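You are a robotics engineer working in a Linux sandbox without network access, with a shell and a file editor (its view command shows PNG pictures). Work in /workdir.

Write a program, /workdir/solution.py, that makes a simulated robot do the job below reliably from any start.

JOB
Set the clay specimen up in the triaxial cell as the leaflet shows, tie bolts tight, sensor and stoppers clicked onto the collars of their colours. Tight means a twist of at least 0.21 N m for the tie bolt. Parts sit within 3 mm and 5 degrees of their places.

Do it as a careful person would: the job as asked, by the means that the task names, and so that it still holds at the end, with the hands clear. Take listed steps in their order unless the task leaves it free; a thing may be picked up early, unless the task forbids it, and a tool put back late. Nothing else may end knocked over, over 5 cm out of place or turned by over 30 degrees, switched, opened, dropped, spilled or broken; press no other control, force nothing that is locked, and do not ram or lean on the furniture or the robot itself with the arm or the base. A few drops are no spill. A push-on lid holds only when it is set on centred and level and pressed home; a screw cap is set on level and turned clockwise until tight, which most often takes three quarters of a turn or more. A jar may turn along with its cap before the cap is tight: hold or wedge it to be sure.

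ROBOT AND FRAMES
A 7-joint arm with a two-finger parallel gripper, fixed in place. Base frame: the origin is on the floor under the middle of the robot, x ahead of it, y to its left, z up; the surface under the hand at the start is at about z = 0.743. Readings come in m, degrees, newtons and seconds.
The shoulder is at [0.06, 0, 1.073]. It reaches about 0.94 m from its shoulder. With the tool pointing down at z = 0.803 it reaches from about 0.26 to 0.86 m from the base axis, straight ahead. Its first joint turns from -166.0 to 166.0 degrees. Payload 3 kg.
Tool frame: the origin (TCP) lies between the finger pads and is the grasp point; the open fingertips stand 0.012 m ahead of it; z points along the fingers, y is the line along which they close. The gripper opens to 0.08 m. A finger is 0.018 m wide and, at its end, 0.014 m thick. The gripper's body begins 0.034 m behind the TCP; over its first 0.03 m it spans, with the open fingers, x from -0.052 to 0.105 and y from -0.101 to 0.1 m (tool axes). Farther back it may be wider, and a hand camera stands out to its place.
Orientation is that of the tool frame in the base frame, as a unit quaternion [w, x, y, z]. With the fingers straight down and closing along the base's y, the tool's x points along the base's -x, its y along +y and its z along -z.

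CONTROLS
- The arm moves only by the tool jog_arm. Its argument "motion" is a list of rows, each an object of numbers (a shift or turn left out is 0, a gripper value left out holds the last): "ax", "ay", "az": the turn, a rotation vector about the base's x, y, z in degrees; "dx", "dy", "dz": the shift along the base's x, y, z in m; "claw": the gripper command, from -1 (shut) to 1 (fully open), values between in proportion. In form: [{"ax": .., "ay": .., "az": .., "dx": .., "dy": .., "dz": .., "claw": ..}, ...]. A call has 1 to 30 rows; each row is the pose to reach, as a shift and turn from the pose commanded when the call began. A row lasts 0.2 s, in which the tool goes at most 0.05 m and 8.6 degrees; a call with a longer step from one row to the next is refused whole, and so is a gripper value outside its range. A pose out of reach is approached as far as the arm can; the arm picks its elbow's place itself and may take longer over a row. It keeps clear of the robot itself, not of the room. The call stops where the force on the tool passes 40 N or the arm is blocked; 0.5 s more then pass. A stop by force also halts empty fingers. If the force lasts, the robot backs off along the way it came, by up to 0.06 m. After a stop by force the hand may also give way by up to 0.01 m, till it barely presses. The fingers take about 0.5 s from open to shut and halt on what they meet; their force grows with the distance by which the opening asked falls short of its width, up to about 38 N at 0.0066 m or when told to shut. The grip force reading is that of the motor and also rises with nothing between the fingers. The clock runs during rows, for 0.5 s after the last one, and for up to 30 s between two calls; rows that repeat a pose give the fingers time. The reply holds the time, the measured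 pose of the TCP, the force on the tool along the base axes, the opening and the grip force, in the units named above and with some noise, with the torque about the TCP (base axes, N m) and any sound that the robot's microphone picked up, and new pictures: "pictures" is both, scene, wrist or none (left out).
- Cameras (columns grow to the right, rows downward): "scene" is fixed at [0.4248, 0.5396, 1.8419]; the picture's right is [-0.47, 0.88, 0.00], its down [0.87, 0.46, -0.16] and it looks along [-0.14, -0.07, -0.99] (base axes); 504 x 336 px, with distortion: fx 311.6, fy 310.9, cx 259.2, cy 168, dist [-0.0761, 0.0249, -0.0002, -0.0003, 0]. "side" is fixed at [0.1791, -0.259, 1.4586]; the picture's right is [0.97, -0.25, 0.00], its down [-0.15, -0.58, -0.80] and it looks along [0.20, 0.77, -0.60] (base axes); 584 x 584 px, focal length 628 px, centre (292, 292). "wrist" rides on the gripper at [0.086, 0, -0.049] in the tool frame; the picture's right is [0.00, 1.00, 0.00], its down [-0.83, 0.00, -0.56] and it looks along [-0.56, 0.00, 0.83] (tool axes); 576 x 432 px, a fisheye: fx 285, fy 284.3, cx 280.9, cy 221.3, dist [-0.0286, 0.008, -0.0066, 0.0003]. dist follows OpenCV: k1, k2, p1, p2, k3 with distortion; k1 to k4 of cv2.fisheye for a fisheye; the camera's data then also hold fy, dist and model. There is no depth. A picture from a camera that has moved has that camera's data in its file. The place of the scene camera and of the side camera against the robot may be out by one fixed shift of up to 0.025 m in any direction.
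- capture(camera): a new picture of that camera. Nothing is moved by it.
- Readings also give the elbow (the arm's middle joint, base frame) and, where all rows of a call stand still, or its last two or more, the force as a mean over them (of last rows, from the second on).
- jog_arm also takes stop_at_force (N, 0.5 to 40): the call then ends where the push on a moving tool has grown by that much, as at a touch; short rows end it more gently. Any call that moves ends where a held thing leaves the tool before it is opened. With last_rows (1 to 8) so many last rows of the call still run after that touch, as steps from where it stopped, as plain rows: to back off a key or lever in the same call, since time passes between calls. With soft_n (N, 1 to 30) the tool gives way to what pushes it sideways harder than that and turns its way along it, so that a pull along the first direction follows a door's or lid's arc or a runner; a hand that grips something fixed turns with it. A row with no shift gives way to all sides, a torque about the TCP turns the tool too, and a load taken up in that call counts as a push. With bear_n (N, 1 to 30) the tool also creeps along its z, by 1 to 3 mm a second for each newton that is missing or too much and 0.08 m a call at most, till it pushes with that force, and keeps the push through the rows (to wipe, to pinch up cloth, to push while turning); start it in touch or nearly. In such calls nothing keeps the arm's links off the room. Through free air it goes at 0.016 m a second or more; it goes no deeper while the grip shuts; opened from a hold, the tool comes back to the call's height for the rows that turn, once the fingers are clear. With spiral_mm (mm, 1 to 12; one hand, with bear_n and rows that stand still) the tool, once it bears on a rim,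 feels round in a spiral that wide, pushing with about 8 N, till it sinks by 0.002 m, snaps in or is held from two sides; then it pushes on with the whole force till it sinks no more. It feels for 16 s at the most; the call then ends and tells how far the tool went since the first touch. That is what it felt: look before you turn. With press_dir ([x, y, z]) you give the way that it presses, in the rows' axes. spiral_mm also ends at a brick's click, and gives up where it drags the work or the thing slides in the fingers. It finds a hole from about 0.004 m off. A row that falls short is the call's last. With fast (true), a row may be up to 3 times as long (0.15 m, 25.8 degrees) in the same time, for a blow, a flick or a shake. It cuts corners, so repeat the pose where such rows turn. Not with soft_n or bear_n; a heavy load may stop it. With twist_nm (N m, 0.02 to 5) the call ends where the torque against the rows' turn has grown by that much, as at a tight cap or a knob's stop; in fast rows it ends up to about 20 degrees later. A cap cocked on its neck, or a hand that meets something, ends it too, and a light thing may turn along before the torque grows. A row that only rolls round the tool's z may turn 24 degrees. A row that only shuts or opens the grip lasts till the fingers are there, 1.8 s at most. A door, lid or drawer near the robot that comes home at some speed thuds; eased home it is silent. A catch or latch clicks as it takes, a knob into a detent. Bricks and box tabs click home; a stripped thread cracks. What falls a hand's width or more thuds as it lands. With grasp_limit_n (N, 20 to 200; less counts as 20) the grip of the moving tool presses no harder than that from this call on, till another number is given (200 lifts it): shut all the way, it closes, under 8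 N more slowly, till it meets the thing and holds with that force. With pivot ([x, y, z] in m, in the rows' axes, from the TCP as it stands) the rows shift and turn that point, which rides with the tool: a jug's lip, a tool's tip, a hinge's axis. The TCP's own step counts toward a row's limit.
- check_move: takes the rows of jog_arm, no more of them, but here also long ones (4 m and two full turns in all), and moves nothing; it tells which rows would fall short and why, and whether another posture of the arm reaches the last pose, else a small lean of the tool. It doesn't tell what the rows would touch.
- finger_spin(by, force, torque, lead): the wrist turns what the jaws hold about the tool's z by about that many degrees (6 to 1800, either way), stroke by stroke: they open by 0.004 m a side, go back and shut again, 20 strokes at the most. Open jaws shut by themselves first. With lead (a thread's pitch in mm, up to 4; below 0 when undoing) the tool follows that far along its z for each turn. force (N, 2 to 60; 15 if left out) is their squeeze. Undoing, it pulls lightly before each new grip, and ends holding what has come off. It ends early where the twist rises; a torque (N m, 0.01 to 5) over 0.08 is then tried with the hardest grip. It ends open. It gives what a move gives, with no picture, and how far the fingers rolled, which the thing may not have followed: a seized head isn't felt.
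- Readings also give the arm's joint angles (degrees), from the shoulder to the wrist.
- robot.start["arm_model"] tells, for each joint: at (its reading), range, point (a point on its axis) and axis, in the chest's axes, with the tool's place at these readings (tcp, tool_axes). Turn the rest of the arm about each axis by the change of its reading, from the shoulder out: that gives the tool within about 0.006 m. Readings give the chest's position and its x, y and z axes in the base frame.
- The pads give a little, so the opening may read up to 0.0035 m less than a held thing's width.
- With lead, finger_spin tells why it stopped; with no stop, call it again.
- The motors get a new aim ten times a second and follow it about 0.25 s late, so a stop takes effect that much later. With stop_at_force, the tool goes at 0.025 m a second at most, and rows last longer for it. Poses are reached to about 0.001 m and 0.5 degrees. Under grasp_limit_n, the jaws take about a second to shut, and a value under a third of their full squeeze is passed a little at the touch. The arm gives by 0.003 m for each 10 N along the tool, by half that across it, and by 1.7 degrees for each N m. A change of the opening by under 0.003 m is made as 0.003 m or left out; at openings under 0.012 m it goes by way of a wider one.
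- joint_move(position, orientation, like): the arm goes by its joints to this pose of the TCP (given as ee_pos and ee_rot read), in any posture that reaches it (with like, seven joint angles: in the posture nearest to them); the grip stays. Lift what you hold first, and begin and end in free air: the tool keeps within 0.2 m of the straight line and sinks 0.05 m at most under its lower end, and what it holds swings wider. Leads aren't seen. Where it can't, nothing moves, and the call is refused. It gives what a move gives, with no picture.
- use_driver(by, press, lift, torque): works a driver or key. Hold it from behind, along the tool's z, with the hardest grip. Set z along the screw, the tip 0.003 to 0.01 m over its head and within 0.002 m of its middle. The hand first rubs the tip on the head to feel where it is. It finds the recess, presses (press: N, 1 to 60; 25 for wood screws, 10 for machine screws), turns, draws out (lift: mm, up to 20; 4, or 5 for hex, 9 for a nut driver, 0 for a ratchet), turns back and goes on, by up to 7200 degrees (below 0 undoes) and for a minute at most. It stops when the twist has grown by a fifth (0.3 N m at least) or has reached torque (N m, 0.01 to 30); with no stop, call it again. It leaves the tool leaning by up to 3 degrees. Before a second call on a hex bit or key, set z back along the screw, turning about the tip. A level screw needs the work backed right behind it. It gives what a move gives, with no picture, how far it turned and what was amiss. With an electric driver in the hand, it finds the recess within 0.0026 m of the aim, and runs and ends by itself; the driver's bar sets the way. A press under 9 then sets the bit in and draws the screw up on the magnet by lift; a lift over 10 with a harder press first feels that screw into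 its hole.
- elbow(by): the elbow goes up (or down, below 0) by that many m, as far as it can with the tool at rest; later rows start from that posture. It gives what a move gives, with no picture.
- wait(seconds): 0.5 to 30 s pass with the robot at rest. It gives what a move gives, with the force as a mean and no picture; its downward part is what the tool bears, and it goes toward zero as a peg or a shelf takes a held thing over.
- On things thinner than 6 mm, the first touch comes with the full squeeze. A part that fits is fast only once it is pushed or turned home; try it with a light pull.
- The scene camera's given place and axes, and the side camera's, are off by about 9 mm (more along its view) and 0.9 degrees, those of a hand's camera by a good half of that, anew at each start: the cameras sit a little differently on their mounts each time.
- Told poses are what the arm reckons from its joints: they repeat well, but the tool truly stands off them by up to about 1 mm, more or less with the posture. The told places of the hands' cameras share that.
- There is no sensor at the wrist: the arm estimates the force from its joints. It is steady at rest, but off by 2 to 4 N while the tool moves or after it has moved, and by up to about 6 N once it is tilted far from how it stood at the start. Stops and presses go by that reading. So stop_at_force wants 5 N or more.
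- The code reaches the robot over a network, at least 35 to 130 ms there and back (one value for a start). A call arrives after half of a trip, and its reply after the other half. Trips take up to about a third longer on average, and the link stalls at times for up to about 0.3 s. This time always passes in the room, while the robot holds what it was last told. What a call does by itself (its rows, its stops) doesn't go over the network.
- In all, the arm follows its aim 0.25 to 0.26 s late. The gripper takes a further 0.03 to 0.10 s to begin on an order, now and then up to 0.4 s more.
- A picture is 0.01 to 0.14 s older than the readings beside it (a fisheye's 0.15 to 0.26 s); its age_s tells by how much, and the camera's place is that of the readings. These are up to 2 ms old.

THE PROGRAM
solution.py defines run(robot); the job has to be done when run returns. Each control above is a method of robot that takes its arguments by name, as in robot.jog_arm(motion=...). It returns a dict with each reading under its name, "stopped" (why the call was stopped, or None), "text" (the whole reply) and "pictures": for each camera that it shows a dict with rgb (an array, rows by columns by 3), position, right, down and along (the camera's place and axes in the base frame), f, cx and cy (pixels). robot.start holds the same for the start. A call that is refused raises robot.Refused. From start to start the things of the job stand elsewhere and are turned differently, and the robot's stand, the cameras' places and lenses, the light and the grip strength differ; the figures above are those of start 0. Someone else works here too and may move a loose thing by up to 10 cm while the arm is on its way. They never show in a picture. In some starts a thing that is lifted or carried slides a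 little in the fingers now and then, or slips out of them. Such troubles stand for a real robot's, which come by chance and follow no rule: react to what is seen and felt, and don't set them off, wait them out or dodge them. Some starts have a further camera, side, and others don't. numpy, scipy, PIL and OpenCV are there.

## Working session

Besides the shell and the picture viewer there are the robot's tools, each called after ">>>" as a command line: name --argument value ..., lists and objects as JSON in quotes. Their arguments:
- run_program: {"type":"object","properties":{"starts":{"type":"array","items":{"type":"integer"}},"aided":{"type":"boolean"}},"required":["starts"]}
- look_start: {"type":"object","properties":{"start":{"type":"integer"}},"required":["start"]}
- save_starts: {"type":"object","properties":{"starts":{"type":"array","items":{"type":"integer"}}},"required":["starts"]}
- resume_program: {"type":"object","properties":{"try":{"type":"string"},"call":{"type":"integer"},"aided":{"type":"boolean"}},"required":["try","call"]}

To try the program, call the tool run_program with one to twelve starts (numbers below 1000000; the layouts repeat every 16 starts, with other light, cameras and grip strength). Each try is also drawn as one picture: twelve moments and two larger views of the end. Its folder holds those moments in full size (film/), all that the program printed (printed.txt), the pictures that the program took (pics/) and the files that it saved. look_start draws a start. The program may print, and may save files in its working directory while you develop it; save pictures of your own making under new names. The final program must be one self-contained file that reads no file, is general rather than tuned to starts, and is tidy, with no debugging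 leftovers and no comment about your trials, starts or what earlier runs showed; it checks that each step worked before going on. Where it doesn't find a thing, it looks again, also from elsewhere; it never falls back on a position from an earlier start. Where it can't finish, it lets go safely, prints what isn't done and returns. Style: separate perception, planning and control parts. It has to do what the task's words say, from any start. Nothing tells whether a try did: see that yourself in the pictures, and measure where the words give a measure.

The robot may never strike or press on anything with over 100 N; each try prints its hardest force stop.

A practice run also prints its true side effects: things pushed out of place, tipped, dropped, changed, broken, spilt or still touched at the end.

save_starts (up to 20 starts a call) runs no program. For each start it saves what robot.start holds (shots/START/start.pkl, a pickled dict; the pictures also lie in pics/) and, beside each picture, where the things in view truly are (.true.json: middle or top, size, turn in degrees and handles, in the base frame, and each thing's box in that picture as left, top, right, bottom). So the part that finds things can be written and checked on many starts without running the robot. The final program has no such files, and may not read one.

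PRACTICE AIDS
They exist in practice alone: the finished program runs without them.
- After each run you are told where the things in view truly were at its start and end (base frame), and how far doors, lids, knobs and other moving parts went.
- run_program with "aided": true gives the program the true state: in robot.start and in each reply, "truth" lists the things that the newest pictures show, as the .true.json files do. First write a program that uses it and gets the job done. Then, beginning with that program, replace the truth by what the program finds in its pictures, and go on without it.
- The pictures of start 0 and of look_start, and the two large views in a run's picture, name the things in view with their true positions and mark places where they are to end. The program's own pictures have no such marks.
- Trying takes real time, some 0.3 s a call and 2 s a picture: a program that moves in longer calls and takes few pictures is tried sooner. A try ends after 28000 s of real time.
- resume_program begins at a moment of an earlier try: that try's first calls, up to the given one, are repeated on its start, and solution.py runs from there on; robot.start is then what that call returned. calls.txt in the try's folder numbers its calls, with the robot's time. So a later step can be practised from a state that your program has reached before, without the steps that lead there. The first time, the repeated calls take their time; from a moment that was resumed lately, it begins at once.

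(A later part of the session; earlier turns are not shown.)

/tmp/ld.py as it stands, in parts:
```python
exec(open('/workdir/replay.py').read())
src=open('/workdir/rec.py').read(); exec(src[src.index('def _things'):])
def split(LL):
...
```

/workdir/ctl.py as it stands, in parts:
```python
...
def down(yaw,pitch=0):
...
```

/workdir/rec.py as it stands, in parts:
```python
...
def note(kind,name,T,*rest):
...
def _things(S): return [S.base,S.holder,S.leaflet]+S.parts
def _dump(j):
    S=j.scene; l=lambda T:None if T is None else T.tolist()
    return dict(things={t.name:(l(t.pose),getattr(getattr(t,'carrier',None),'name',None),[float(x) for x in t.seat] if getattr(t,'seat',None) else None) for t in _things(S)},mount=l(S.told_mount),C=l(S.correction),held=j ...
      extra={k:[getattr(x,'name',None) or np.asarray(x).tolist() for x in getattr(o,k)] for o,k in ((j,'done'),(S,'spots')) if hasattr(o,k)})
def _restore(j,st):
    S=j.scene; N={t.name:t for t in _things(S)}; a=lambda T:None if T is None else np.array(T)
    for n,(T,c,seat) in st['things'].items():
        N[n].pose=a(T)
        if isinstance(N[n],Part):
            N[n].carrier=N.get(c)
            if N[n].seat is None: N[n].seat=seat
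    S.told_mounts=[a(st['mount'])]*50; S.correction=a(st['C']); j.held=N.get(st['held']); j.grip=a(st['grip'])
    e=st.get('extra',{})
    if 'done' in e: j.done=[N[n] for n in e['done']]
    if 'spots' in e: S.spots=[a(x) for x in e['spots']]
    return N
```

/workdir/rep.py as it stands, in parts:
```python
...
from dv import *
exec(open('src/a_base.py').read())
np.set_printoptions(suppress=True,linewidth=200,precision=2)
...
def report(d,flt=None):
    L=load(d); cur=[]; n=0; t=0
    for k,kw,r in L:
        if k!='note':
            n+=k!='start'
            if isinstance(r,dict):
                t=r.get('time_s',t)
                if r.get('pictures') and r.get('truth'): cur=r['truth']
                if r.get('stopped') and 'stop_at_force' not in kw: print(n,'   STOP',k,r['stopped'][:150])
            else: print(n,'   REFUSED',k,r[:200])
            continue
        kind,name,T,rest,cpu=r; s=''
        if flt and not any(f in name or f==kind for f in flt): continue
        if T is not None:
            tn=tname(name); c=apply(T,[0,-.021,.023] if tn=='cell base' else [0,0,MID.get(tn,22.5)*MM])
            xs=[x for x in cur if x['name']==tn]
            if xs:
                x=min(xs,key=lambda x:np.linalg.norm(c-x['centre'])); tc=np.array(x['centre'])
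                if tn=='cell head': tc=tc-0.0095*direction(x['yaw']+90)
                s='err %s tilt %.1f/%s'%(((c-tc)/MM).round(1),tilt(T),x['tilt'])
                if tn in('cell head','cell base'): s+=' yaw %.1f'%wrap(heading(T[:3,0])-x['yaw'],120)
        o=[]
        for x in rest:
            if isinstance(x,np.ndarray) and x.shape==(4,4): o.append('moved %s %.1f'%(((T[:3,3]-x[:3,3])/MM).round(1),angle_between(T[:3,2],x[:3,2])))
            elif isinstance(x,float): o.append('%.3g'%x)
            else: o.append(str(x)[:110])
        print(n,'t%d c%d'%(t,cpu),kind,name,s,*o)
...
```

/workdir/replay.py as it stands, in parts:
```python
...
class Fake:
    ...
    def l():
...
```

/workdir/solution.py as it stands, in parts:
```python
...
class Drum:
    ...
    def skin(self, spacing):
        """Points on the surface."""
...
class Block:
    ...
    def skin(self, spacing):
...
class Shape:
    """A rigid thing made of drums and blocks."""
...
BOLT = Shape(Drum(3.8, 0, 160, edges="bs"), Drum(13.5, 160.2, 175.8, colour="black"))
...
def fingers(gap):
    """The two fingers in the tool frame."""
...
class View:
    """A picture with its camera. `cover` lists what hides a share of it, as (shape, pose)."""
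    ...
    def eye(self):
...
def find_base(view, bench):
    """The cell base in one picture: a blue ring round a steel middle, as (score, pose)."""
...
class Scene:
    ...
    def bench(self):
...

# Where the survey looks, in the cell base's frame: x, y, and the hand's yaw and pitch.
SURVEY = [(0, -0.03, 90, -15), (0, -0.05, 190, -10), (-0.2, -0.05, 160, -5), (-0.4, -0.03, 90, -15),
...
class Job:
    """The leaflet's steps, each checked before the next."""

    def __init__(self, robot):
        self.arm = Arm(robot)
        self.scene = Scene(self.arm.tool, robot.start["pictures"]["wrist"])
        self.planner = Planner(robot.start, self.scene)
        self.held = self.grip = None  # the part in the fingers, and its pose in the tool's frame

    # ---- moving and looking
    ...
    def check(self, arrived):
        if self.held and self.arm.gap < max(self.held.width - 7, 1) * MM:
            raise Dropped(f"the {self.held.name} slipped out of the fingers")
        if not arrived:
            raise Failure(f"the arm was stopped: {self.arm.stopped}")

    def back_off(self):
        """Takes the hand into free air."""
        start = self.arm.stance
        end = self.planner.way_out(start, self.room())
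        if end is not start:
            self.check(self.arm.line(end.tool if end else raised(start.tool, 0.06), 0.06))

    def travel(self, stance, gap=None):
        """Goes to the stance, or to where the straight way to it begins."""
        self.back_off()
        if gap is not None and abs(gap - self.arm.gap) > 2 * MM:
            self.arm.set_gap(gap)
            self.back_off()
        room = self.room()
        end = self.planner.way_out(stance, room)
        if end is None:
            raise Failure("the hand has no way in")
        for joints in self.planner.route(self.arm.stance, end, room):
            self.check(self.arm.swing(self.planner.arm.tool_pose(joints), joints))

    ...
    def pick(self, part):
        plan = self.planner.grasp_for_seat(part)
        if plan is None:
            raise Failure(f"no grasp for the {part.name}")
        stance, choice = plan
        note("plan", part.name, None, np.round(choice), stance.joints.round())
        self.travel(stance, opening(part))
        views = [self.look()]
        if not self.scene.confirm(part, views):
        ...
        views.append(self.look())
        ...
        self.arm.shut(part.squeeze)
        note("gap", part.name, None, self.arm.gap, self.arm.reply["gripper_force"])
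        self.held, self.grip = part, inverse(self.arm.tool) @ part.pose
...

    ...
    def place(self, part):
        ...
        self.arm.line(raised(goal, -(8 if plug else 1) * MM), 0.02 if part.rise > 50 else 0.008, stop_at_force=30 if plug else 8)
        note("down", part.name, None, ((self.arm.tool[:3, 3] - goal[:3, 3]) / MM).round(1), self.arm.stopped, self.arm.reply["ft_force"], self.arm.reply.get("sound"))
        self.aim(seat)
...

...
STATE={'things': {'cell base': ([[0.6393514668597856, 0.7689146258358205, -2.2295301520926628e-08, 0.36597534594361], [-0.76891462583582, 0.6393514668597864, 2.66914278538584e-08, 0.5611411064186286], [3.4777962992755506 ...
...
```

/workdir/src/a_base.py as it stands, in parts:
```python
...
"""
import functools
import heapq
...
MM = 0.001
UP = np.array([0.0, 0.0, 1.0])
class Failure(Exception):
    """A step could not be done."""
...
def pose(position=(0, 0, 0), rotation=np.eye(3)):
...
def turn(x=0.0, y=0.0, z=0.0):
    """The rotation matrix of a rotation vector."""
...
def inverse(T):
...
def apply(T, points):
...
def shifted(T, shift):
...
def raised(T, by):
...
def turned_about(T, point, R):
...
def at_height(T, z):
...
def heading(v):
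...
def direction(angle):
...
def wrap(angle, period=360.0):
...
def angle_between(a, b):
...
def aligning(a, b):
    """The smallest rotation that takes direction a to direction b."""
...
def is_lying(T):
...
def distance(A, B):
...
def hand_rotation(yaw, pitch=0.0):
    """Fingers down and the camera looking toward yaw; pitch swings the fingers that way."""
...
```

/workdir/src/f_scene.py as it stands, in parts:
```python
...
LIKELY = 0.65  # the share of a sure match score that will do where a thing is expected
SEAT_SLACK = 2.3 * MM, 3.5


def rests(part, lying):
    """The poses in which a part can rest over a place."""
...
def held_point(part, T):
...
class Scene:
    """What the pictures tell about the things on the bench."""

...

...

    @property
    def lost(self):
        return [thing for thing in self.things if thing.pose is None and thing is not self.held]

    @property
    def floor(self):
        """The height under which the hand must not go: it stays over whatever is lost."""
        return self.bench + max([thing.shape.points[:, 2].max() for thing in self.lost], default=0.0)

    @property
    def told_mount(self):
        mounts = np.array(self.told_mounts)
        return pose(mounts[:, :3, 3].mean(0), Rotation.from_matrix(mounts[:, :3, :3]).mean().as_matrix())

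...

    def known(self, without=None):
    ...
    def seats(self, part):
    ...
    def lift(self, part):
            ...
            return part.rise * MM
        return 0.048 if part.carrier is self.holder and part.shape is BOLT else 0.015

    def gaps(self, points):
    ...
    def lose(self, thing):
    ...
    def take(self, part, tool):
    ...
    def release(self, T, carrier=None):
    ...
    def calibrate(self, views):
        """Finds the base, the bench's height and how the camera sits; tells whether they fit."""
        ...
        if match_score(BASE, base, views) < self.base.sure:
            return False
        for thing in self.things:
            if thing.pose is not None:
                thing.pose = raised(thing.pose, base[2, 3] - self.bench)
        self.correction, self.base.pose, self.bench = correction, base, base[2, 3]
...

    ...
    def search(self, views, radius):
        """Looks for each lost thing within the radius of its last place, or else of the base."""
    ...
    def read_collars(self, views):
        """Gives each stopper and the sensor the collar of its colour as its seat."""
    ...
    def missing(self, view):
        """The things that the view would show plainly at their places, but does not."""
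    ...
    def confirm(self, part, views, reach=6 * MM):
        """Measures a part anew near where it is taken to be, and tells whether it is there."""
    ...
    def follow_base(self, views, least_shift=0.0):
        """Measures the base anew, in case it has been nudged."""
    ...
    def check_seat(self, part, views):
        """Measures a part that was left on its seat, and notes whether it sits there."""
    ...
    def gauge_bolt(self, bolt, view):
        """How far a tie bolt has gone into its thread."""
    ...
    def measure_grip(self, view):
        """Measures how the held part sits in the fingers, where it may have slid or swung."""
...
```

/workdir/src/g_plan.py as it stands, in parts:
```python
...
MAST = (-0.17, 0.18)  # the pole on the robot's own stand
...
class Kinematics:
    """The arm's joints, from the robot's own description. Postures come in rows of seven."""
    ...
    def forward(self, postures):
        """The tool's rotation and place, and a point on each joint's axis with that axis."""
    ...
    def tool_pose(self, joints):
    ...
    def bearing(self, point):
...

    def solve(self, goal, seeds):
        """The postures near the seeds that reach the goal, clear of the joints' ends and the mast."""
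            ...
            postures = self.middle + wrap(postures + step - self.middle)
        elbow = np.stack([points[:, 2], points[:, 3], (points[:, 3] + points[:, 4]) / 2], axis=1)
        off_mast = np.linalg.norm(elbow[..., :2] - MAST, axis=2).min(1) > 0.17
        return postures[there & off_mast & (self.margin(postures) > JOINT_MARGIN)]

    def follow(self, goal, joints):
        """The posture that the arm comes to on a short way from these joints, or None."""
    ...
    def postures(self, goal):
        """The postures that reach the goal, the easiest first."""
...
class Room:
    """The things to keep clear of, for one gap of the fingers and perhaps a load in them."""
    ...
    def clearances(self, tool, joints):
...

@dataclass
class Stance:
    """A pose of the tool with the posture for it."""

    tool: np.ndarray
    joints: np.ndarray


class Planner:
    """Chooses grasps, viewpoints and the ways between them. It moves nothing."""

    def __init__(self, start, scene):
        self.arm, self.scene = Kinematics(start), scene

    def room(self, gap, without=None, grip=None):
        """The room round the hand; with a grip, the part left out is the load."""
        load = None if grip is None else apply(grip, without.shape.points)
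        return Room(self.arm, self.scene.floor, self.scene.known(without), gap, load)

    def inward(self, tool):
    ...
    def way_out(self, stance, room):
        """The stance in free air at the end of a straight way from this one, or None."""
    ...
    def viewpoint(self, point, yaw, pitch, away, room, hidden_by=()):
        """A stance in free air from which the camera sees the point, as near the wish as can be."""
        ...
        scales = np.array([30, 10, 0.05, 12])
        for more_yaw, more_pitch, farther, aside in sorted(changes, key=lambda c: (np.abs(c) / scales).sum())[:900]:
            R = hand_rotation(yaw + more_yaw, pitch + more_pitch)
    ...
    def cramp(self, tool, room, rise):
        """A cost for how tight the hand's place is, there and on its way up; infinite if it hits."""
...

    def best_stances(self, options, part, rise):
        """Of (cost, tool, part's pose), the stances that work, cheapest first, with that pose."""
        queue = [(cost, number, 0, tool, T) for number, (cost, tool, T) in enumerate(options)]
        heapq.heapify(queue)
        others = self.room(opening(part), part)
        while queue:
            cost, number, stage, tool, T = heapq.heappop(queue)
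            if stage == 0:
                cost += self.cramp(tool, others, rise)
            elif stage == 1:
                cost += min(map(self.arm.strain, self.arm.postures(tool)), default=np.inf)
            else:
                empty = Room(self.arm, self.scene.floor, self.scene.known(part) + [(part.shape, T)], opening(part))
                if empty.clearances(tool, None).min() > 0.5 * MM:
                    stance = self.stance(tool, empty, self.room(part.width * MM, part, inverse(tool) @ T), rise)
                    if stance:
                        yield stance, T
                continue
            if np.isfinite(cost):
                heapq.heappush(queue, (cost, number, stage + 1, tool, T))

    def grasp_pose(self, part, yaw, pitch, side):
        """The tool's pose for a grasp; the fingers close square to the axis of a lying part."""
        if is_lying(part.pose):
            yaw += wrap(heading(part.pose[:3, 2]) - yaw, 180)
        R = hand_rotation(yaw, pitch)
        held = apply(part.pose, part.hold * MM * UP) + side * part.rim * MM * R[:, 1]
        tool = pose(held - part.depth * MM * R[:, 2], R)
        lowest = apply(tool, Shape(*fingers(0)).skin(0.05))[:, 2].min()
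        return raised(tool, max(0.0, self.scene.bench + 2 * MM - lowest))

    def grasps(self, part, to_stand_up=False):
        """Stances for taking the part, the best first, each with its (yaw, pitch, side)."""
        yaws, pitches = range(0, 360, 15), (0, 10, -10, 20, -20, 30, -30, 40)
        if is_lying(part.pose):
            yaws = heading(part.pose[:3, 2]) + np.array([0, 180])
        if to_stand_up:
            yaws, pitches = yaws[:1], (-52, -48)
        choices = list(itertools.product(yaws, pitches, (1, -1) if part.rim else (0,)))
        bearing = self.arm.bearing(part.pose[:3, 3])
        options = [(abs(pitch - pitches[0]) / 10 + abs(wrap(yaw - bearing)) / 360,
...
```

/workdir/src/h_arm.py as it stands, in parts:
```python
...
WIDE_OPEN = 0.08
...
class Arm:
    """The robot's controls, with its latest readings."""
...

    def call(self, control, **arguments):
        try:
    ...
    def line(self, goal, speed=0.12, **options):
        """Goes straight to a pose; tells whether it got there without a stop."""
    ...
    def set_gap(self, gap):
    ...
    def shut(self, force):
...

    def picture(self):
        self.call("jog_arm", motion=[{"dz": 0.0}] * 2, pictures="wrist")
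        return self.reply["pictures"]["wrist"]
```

```bash
cd /workdir && python3 - <<'E'
p='src/g_plan.py'; s=open(p).read()
s=s.replace('''    def solve(self, goal, seeds):''','''    def off_mast(self, postures, by=0.17):
        points = self.forward(postures)[2]
        elbow = np.stack([points[:, 2], points[:, 3], (points[:, 3] + points[:, 4]) / 2], axis=1)
        return np.linalg.norm(elbow[..., :2] - MAST, axis=2).min(1) > by

    def solve(self, goal, seeds):''')
s=s.replace('''        elbow = np.stack([points[:, 2], points[:, 3], (points[:, 3] + points[:, 4]) / 2], axis=1)
        off_mast = np.linalg.norm(elbow[..., :2] - MAST, axis=2).min(1) > 0.17
        return postures[there & off_mast & ''','''        return postures[there & self.off_mast(postures) & ''')
s=s.replace('''class Planner:
    """Chooses''','''@dataclass
class Grasp:
    """How the hand is held to take a part, and at which side of its rim."""

    yaw: float
    pitch: float = 0.0
    side: int = 0


class Planner:
    """Chooses''')
s=s.replace('''        self.arm, self.scene = Kinematics(start), scene
''','''        self.arm, self.scene = Kinematics(start), scene
        self.variety = 0  # grows with each setback, so that a step is not tried the same way again
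        self.dice = np.random.default_rng(0)

    def whim(self):
        return self.variety * self.dice.random()
''')
s=s.replace('''                return False
        return True

    def route''','''                return False
        return self.arm.off_mast(np.linspace(start, end, count), 0.15).all()

    def route''')
s=s.replace("for more_yaw, more_pitch, farther, aside in sorted(changes, key=lambda c: (np.abs(c) / scales).sum())[:900]:","changes = sorted(changes, key=lambda change: (np.abs(change) / scales).sum() + self.whim())\n        for more_yaw, more_pitch, farther, aside in changes[:900]:")
i=s.index("    def best_stances(")
s=s[:i]+'''    def best_stances(self, options, part, rise):
        """Of (cost, tool, part's pose), the stances that work, cheapest first, each with its number."""
        queue = [(option[0] + self.whim(), number, 0) for number, option in enumerate(options)]
        heapq.heapify(queue)
        others = self.room(opening(part), part)
        while queue:
            cost, number, stage = heapq.heappop(queue)
            _, tool, T = options[number]
            if stage == 0:
                cost += self.cramp(tool, others, rise)
            elif stage == 1:
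                cost += min(map(self.arm.strain, self.arm.postures(tool)), default=np.inf)
            else:
                empty = Room(self.arm, self.scene.floor, self.scene.known(part) + [(part.shape, T)], opening(part))
                if empty.clearances(tool, None).min() > 0.5 * MM:
                    stance = self.stance(tool, empty, self.room(part.width * MM, part, inverse(tool) @ T), rise)
                    if stance:
                        yield stance, number
                continue
            if np.isfinite(cost):
                heapq.heappush(queue, (cost, number, stage + 1))

    def grasp_pose(self, part, T, grasp):
        """The tool's pose for a grasp; the fingers close square to the axis of a lying part."""
        R = hand_rotation(grasp.yaw + is_lying(T) * wrap(heading(T[:3, 2]) - grasp.yaw, 180), grasp.pitch)
        tool = pose(held_point(part, T) + MM * (grasp.side * part.rim * R[:, 1] - part.depth * R[:, 2]), R)
        lowest = apply(tool, Shape(*fingers(0)).skin(0.05))[:, 2].min()
        return raised(tool, max(0.0, self.scene.bench + 2 * MM - lowest))

    def grasps(self, part, T, lift, pitches=(0, 10, -10, 20, -20, 30, -30, 40), yaws=None):
        """Stances for taking the part at T, the best first, each with its grasp."""
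        if yaws is None:
            yaws = heading(T[:3, 2]) + np.array([0, 180]) if is_lying(T) else range(0, 360, 15)
        grasps = [Grasp(*choice) for choice in itertools.product(yaws, pitches, (1, -1) if part.rim else (0,))]
        options = [(abs(grasp.pitch - pitches[0]) / 10 + abs(wrap(grasp.yaw - self.arm.bearing(T[:3, 3]))) / 360,
                    self.grasp_pose(part, T, grasp), T) for grasp in grasps]
        return ((stance, grasps[number]) for stance, number in self.best_stances(options, part, lift))

    def settings(self, part, grip, places, rise, costs=itertools.repeat(0.0)):
        """Stances for setting the held part at the places, the best first, each with its place."""
        options = [(cost, place @ inverse(grip), place) for cost, place in zip(costs, places)]
        return ((stance, places[number]) for stance, number in self.best_stances(options, part, rise))

    def seating(self, part, grip):
        return next(self.settings(part, grip, self.scene.seats(part), part.rise * MM), None)

    def grasp_for_seat(self, part, T, lift):
        """A stance and a grasp with which the part can also be set on its seat, or None.

        A lying part is taken aslant, so that the hand leans the other way once the part stands.
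        """
        grasps = self.grasps(part, T, lift, *([(-52, -48), [heading(T[:3, 2])]] if is_lying(T) else []))
        return next(((stance, grasp) for stance, grasp in itertools.islice(grasps, 12)
                     if self.seating(part, inverse(stance.tool) @ T)), None)

    def parking(self, part, grip):
        """A stance and a free place for the held part, from where it can be taken for its seat."""
        corners = np.array(self.scene.spots)
        spots = np.unique(np.round((corners[:, None] + corners).reshape(-1, 2) / 0.04), axis=0) * 0.02
        spots = np.c_[spots, np.full(len(spots), self.scene.bench)]
        costs = (0.3 / np.maximum(self.scene.gaps(spots + 8 * MM * UP) - part.shape.radius, MM)
                 + np.abs(np.linalg.norm((spots - self.arm.shoulder)[:, :2], axis=1) - 0.62) / 0.1)
        lying = is_lying(part.last_seen)
        turned = rests(part, True) if lying else [pose(rotation=turn(z=yaw)) for yaw in range(0, 360, 30)]
        for spot in spots[np.argsort(costs + [self.whim() for _ in costs])[:8]]:
            places = [shifted(rest, spot) for rest in turned]
            awry = [lying * angle_between(place[:3, 2], self.inward(place)) / 60 for place in places]
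            for stance, place in itertools.islice(self.settings(part, grip, places, LOW_LIFT, awry), 8):
                if self.grasp_for_seat(part, place, LOW_LIFT):
                    return stance, place
        return None


def opening(part):
    """The gap of the fingers on their way to and from a part."""
    return (part.width + 12) * MM


'''
open(p,'w').write(s)
p='src/f_scene.py'; s=open(p).read()
s=s.replace("SEAT_SLACK = 2.3 * MM, 3.5\n","SEAT_SLACK = 2.3 * MM, 3.5\nLOW_LIFT = 15 * MM\n").replace("part.shape is BOLT else 0.015","part.shape is BOLT else LOW_LIFT")
open(p,'w').write(s)
p='src/h_arm.py'; s=open(p).read()
s=s.replace('''    def call(self, control''','''    @property
    def heard_click(self):
        return any(sound in (self.reply.get("heard") or "") for sound in ("snap", "click"))

    def call(self, control''')
s=s.replace('''    def picture(self):
        self.call("jog_arm", motion=[{"dz": 0.0}] * 2, pictures="wrist")
        return self.reply["pictures"]["wrist"]
''','''    def screw(self, by, torque):
        """Turns what lies between the fingers clockwise; tells whether it came to the torque."""
        self.call("finger_spin", by=by, force=20, torque=torque, lead=THREAD_PITCH)
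        return "torque asked" in (self.stopped or "")

    def picture(self, camera="wrist"):
        self.call("jog_arm", motion=[{"dz": 0.0}] * 2, pictures=camera)
        return self.reply["pictures"][camera]
''')
open(p,'w').write(s)
E
cat > src/i_job.py <<'E'
# ======================================================================================
# The job
# ======================================================================================

# Where the survey looks, in the cell base's frame: x, y, and the hand's yaw and pitch.
SURVEY = [(0, -0.03, 90, -15), (0, -0.05, 190, -10), (-0.2, -0.05, 160, -5), (-0.4, -0.03, 90, -15),
          (-0.2, -0.03, 90, -15), (0.2, -0.03, 90, -15), (0.4, -0.03, 90, -15), (0.15, -0.05, 20, -5)]
# Where a part is tried next after it has landed on the edge of its seat.
SIDESTEPS = [radius * MM * direction(angle) for radius, angles in (
    (0, (0, 0)), (1.6, (0, 180, 60, 240, 120, 300)), (3.2, range(30, 360, 60))) for angle in angles]
TORQUES = (0.25, 0.38)  # N m: the tie bolts are drawn up in two rounds
TOUCH = 7  # N
FIRM_PUSH = 32  # N
MOST_TRIES = 7


class Job:
    """The leaflet's steps, each checked before the next."""

    def __init__(self, robot):
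        self.arm = Arm(robot)
        self.scene = Scene(self.arm.tool, robot.start["pictures"]["wrist"])
        self.planner = Planner(robot.start, self.scene)
        self.torques = dict.fromkeys(self.scene.kinds["bolts"], 0.0)

    # ---- moving

    def room(self, gap=None):
        return self.planner.room(gap or self.arm.gap, self.scene.held, self.scene.grip)

    def holds(self, part):
        return max(part.width - 5, 1.2) < self.arm.gap / MM < part.width + 4

    def check(self, arrived=True):
        """Makes sure that the last move ran through, and that the load is still there."""
        scene, part = self.scene, self.scene.held
        if part and not self.holds(part):
            scene.release(self.arm.tool @ scene.grip)
            scene.lose(part)
            raise Failure(f"the {part.name} slipped out of the fingers")
        if not arrived:
            raise Failure(f"the arm was stopped: {self.arm.stopped}")

    def back_off(self):
        """Takes the hand into free air."""
        start = self.arm.stance
        end = self.planner.way_out(start, self.room())
        if end is not start:
            self.check(self.arm.line(end.tool if end else raised(start.tool, 0.06), 0.06))

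    def travel(self, stance, gap=None):
        """Goes to the stance, or to where the straight way to it begins."""
        self.back_off()
        if gap is not None and abs(gap - self.arm.gap) > 2 * MM:
            self.arm.set_gap(gap)
            self.back_off()
        room = self.room()
        end = self.planner.way_out(stance, room)
        if end is None:
            raise Failure("the hand has no way in")
        for joints in self.planner.route(self.arm.stance, end, room):
            self.check(self.arm.swing(self.planner.arm.tool_pose(joints), joints))

    # ---- looking

    def look(self):
        view = self.scene.view(self.arm.picture(), self.arm.tool, self.arm.gap)
        self.check()
        if self.scene.held:
            self.scene.measure_grip(view)
        return view

    def look_at(self, point, yaws, pitch, away, hidden_by=()):
        """Views of the point with the hand turned to each of the yaws, as far as the arm can."""
        gap, views = None if self.scene.held else WIDE_OPEN, []
        for yaw in yaws:
            stance = self.planner.viewpoint(point, yaw, pitch, away, self.room(gap), hidden_by)
            if stance:
                self.travel(stance, gap)
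                views.append(self.look())
        return views

    def watch(self, views):
        """Makes sure that nothing in view has been moved."""
        gone = {thing for view in views for thing in self.scene.missing(view)}
        if gone:
            self.back_off()
            for thing in gone:
                self.scene.lose(thing)
            raise Failure(f"the {' and the '.join(thing.name for thing in gone)} had left its place")

    def sight_base(self):
        """The base's rough pose from the fixed camera, with the arm turned aside if it is in the way."""
        found, joints = [], self.arm.stance.joints
        for swing in (0, -35, 35):
            if swing:
                aside = joints + swing * np.eye(7)[0]
                self.travel(Stance(self.planner.arm.tool_pose(aside), aside))
            found.append(find_base(View(self.arm.picture("scene")), self.scene.bench))
            if found[-1][0] > self.scene.base.sure:
                break
        return at_height(max(found, key=lambda result: result[0])[1], self.scene.bench)

    def survey(self):
        """Looks over the whole bench for what is lost."""
        scene, views = self.scene, []
        base = next((T for T in (scene.base.pose, scene.base.last_seen) if T is not None), None)
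        rough = self.sight_base() if base is None else base
        for x, y, yaw, pitch in SURVEY:
            views += self.look_at(apply(rough, (x, y, 0)), [heading(rough[:3, 0]) + yaw], pitch, 0.42)
        if base is None and not (views and scene.calibrate(views)):
            raise Failure("the cell base was not found")
        scene.search(views, 0.9)

    def find_lost(self):
        """Looks for each lost thing round its last place, and then everywhere."""
        scene = self.scene
        for thing in scene.lost:
            if thing.pose is None and thing.last_seen is not None:
                point = at_height(thing.last_seen, scene.bench)[:3, 3]
                yaws = self.planner.arm.bearing(point) + np.array([-70, 0, 70, 150])
                scene.search(self.look_at(point, yaws, -10, 0.32), 0.2)
        if scene.lost:
            self.survey()
        if scene.lost:
            raise Failure(f"the {scene.lost[0].name} was not found")

    def look_at_base(self, point, turns, away, hidden_by=()):
        return self.look_at(point, heading(self.scene.base.pose[:3, 1]) + np.array(turns), 0, away, hidden_by)

    def study_base(self):
        """Measures the base from near by, and reads its collars."""
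        point = apply(self.scene.base.pose, (0, -0.01, 0.03))
        views = self.look_at_base(point, (0, 100), 0.38) + self.look_at_base(point, (60, 0, -60), 0.2)
        self.watch(views)
        if not self.scene.calibrate(views):
            raise Failure("the cell base could not be measured")
        self.scene.read_collars(views)

    def inspect(self, part):
        """Looks from two sides whether a part sits on its seat."""
        views = self.look_at_base(held_point(part, part.pose), (-45, 45), 0.18)
        self.scene.follow_base(views, 0.5 * MM)
        self.scene.check_seat(part, views)
        return part.seated

    # ---- handling

    def reach_for(self, part, stance, grasp):
        """Brings the open fingers round a part, measuring it on the way."""
        self.travel(stance, opening(part))
        views = []
        for reach in (6 * MM, 2 * MM):
            views.append(self.look())
            if not self.scene.confirm(part, views, reach):
                self.back_off()
                self.scene.lose(part)
                raise Failure(f"the {part.name} had left its place")
            self.watch(views[-1:])
            self.check(self.arm.line(self.planner.grasp_pose(part, part.pose, grasp), stop_at_force=10))

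    def pick(self, part, stance, grasp):
        note("pick", part.name, None, grasp, stance.joints.round())
        self.reach_for(part, stance, grasp)
        self.arm.shut(part.squeeze)
        note("gap", part.name, None, self.arm.gap, self.arm.reply["gripper_force"])
        if not self.holds(part):
            self.arm.set_gap(opening(part))
            raise Failure(f"the fingers missed the {part.name}")
        lift = self.scene.lift(part)
        self.scene.take(part, self.arm.tool)
        self.check(self.arm.line(raised(self.arm.tool, lift), 0.04))

    def fetch(self, part):
        """Takes a part, if possible in a way that also suits its seat."""
        scene, point = self.scene, held_point(part, part.pose)
        views = self.look_at(point, [self.planner.arm.bearing(point)], -5, 0.26, scene.known(part))
        self.watch(views)
        lift = scene.lift(part)
        plan = (self.planner.grasp_for_seat(part, part.pose, lift)
                or next(self.planner.grasps(part, part.pose, lift), None))
        if plan is None:
            raise Failure(f"the hand has no room at the {part.name}")
        self.pick(part, *plan)

    def aim(self, place):
        """The tool's pose that brings the held part to a place, by a new look at it."""
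        view = self.look()
        return place @ inverse(view.tool @ self.scene.grip) @ self.arm.tool

    def hover(self, stance, place, rise):
        """Brings the held part over its place."""
        planned = raised(stance.tool, rise)
        self.travel(Stance(planned, self.planner.arm.follow(planned, stance.joints)))
        self.watch([self.look()])
        for height in (rise, rise - 3 * MM):
            goal = self.aim(raised(place, height))
            if distance(goal, planned) > 9 * MM or angle_between(goal[:3, 2], planned[:3, 2]) > 5:
                raise Failure(f"the {self.scene.held.name} slid in the fingers")
            self.check(self.arm.line(goal, 0.05))

    def lower(self, place, stiff=0.0):
        """Lowers the held part till it touches down; gives the tool's pose for its place."""
        part, arm = self.scene.held, self.arm
        goal = self.aim(place)
        for sidestep in SIDESTEPS:
            if part.shape is BOLT:  # its head is where it should be, so its tip is what has to move
                trial = turned_about(goal, held_point(part, place), aligning(UP, part.hold * MM * UP - sidestep))
            else:
                trial = shifted(goal, sidestep)
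            arm.line(at_height(trial, arm.tool[2, 3]))
            arm.line(raised(trial, -MM), 0.02 if part.rise > 60 else 0.008, stop_at_force=TOUCH)
            self.check()
            note("down", part.name, None, ((arm.tool[:3, 3] - trial[:3, 3]) / MM).round(1), (sidestep / MM).round(1), arm.reply["ft_force"])
            if arm.tool[2, 3] - trial[2, 3] < stiff + 2 * MM:
                return trial
            self.check(arm.line(raised(arm.tool, 5 * MM), 0.02))
            if not sidestep.any() and part.shape is not BOLT:
                goal = self.aim(place)
        self.check(arm.line(at_height(arm.tool, goal[2, 3] + part.rise * MM), 0.04))
        raise Failure(f"the {part.name} did not go down")

    def press(self, goal):
        """Pushes the held part on through a tight fit; each push makes up for the arm's give."""
        for _ in range(6):
            if self.arm.tool[2, 3] - goal[2, 3] > 0.4 * MM:
                self.arm.line(at_height(self.arm.tool, goal[2, 3] - 0.5 * MM), 0.012, stop_at_force=FIRM_PUSH)
                note("press", self.scene.held.name, None, ((self.arm.tool[:3, 3] - goal[:3, 3]) / MM).round(1), self.arm.reply["ft_force"])

    def click(self, goal):
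        """Pushes the held plug onto its nipple till it is heard to snap on."""
        for _ in range(8):
            self.arm.line(raised(self.arm.tool, -3 * MM), 0.008, stop_at_force=FIRM_PUSH)
            note("click", self.scene.held.name, None, ((self.arm.tool[:3, 3] - goal[:3, 3]) / MM).round(1), self.arm.reply["ft_force"], self.arm.reply.get("heard"))
            if self.arm.heard_click:
                self.arm.line(raised(self.arm.tool, self.arm.give))
                return
            if self.arm.push > FIRM_PUSH:
                break
        self.check(self.arm.line(at_height(self.arm.tool, goal[2, 3] + self.arm.give + self.scene.held.rise * MM)))
        raise Failure(f"the {self.scene.held.name} did not click on")

    def put_down(self):
        """Lays the held part on a free spot of the bench."""
        part = self.scene.held
        plan = self.planner.parking(part, self.scene.grip)
        if plan is None:
            raise Failure(f"there is no place to put the {part.name} down")
        stance, place = plan
        note("park", part.name, None, place[:3, 3].round(3), stance.joints.round())
        self.hover(stance, place, LOW_LIFT)
        self.lower(place, 3 * MM)
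        self.arm.set_gap(opening(part))
        self.scene.release(place)

    # ---- the steps

    def set_in(self, part):
        """Brings a part to its seat, or first to a place where it is better to take."""
        scene = self.scene
        if scene.held is None:
            self.fetch(part)
        self.look()
        plan = scene.held is part and self.planner.seating(part, scene.grip)
        if not plan:
            return self.put_down()
        stance, seat = plan
        note("set", part.name, None, stance.joints.round())
        self.hover(stance, seat, part.rise * MM)
        goal = self.lower(seat, part.stiff * MM)
        if part.stiff:
            (self.click if part in scene.kinds["plugs"] else self.press)(goal)
        self.arm.set_gap(opening(part))
        scene.release(seat, scene.base)
        if not self.inspect(part):
            raise Failure(f"the {part.name} does not sit right")

    def tighten(self, bolt, torque):
        """Screws a tie bolt down till it takes the torque."""
        plan = next(self.planner.grasps(bolt, bolt.pose, LOW_LIFT, pitches=(0,)), None)
        if plan is None:
            raise Failure(f"the hand has no room at the {bolt.name}")
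        self.travel(plan[0], opening(bolt))
        self.scene.gauge_bolt(bolt, self.look())
        for _ in range(5):
            grasp = Grasp(heading(-self.arm.tool[:3, 0]))
            self.check(self.arm.line(self.planner.grasp_pose(bolt, bolt.pose, grasp), stop_at_force=10))
            tight = self.arm.screw(1800, torque)
            self.arm.set_gap(opening(bolt))
            note("spin", bolt.name, None, tight, torque)
            if self.scene.gauge_bolt(bolt, self.look()) > THREAD - 1.5 * MM and tight:
                self.torques[bolt] = torque
                return
        raise Failure(f"the {bolt.name} did not come tight")

    def steps_left(self):
        """What remains to be done, in order, as (words, action)."""
        steps = []
        if any(part.seat is None for part in self.scene.parts):
            steps.append(("find the parts", self.study_base))
        for kind, parts in self.scene.kinds.items():
            steps += [(f"set the {part.name} in", functools.partial(self.set_in, part))
                      for part in parts if not part.seated]
            if kind == "bolts":
                steps += [(f"tighten {bolt.name} to {torque} N m", functools.partial(self.tighten, bolt, torque))
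                          for torque in TORQUES for bolt in parts if self.torques[bolt] < torque]
        return steps

    def do(self):
        tries = collections.Counter()
        while self.steps_left():
            words, action = self.steps_left()[0]
            if tries[words] == MOST_TRIES:
                raise Failure(f"{MOST_TRIES} tries to {words} failed")
            self.planner.variety = tries[words]
            tries[words] += 1
            note("step", words, None, _dump(self))
            try:
                self.find_lost()
                action()
            except Failure as failure:
                print(f"Setback while trying to {words}: {failure}.")
                note("setback", words, None, str(failure))

    def clear_away(self):
        """Leaves the hand empty and well clear of the work."""
        if self.scene.held:
            self.put_down()
        self.back_off()
        self.look_at_base(self.scene.base.pose[:3, 3], [0], 0.45)


def run(robot):
    job = Job(robot)
    for stage in (job.do, job.clear_away):
        try:
            stage()
        except Failure as failure:
            print(f"Gave up: {failure}.")
    left = [words for words, _ in job.steps_left()]
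    print(f"Not done: {'; '.join(left)}." if left else "The cell is set up.")
E
python3 - <<'E'
p='src/h_arm.py'; s=open(p).read()
s=s.replace('''    @property
    def heard_click(self):''','''    @property
    def push(self):
        """How hard the tool presses down."""
        return self.reply["ft_force"][2]

    @property
    def give(self):
        """How far that push has bent the arm."""
        return max(self.push, 0.0) * 0.25 * MM

    @property
    def heard_click(self):''')
open(p,'w').write(s)
p='src/a_base.py'; s=open(p).read().replace("import functools","import collections\nimport functools"); open(p,'w').write(s)
p='rec.py'; s=open(p).read()
s=s[:s.index("def _things")]+'''def _dump(j):
    S=j.scene; l=lambda T:None if T is None else np.asarray(T).tolist()
    return dict(things={t.name:(l(t.pose),getattr(t.carrier,'name',None),l(getattr(t,'seat',None)),l(t.last_seen),getattr(t,'seated',False)) for t in S.things},mount=l(S.told_mount),C=l(S.correction),held=S.held and S.held.name,grip=l(S.grip),
      spots=l(S.spots),torques=list(j.torques.values()),bench=float(S.bench))
def _restore(j,st):
    S=j.scene; N={t.name:t for t in S.things}; a=lambda T:None if T is None else np.array(T)
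    for n,(T,c,seat,*more) in st['things'].items():
        N[n].pose=a(T); N[n].carrier=N.get(c)
        if more: N[n].last_seen=a(more[0])
        if isinstance(N[n],Part):
            if more: N[n].seated=more[1]
            if N[n].seat is None: N[n].seat=seat
    S.told_mounts=[a(st['mount'])]*50; S.correction=a(st['C']); S.held=N.get(st['held']); S.grip=a(st['grip'])
    S.spots=[a(x) for x in st.get('spots',[])]; S.bench=st.get('bench') or S.base.pose[2,3]
    j.torques=dict(zip(j.torques,st.get('torques',[0,0,0])))
    return N
if 'STATE' in globals():
    _init=Job.__init__
    def _i(s,robot):
        if not robot.start.get('pictures'): robot.start['pictures']=robot.capture(camera='wrist')['pictures']
        _init(s,robot); _restore(s,STATE)
    Job.__init__=_i
'''
open(p,'w').write(s)
p='rep.py'; s=open(p).read()
s=s.replace("        if flt and not any","        if kind=='step': rest=()\n        if flt and not any")
open(p,'w').write(s)
p='/tmp/ld.py'; s=open(p).read().replace("def _things","def _dump"); open(p,'w').write(s)
E
cat > /tmp/only_survey.py <<'E'

_sl=Job.steps_left
def _s(self):
    s=_sl(self)
    if s[0][0]!='find the parts': note("step","end",None,_dump(self)); return []
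    return s
Job.steps_left=_s
E
./mk.sh /tmp/only_survey.py rec.py; python3 -m pyflakes solution.py 2>&1 | head
```

```text
python3.13: No module named pyflakes
```

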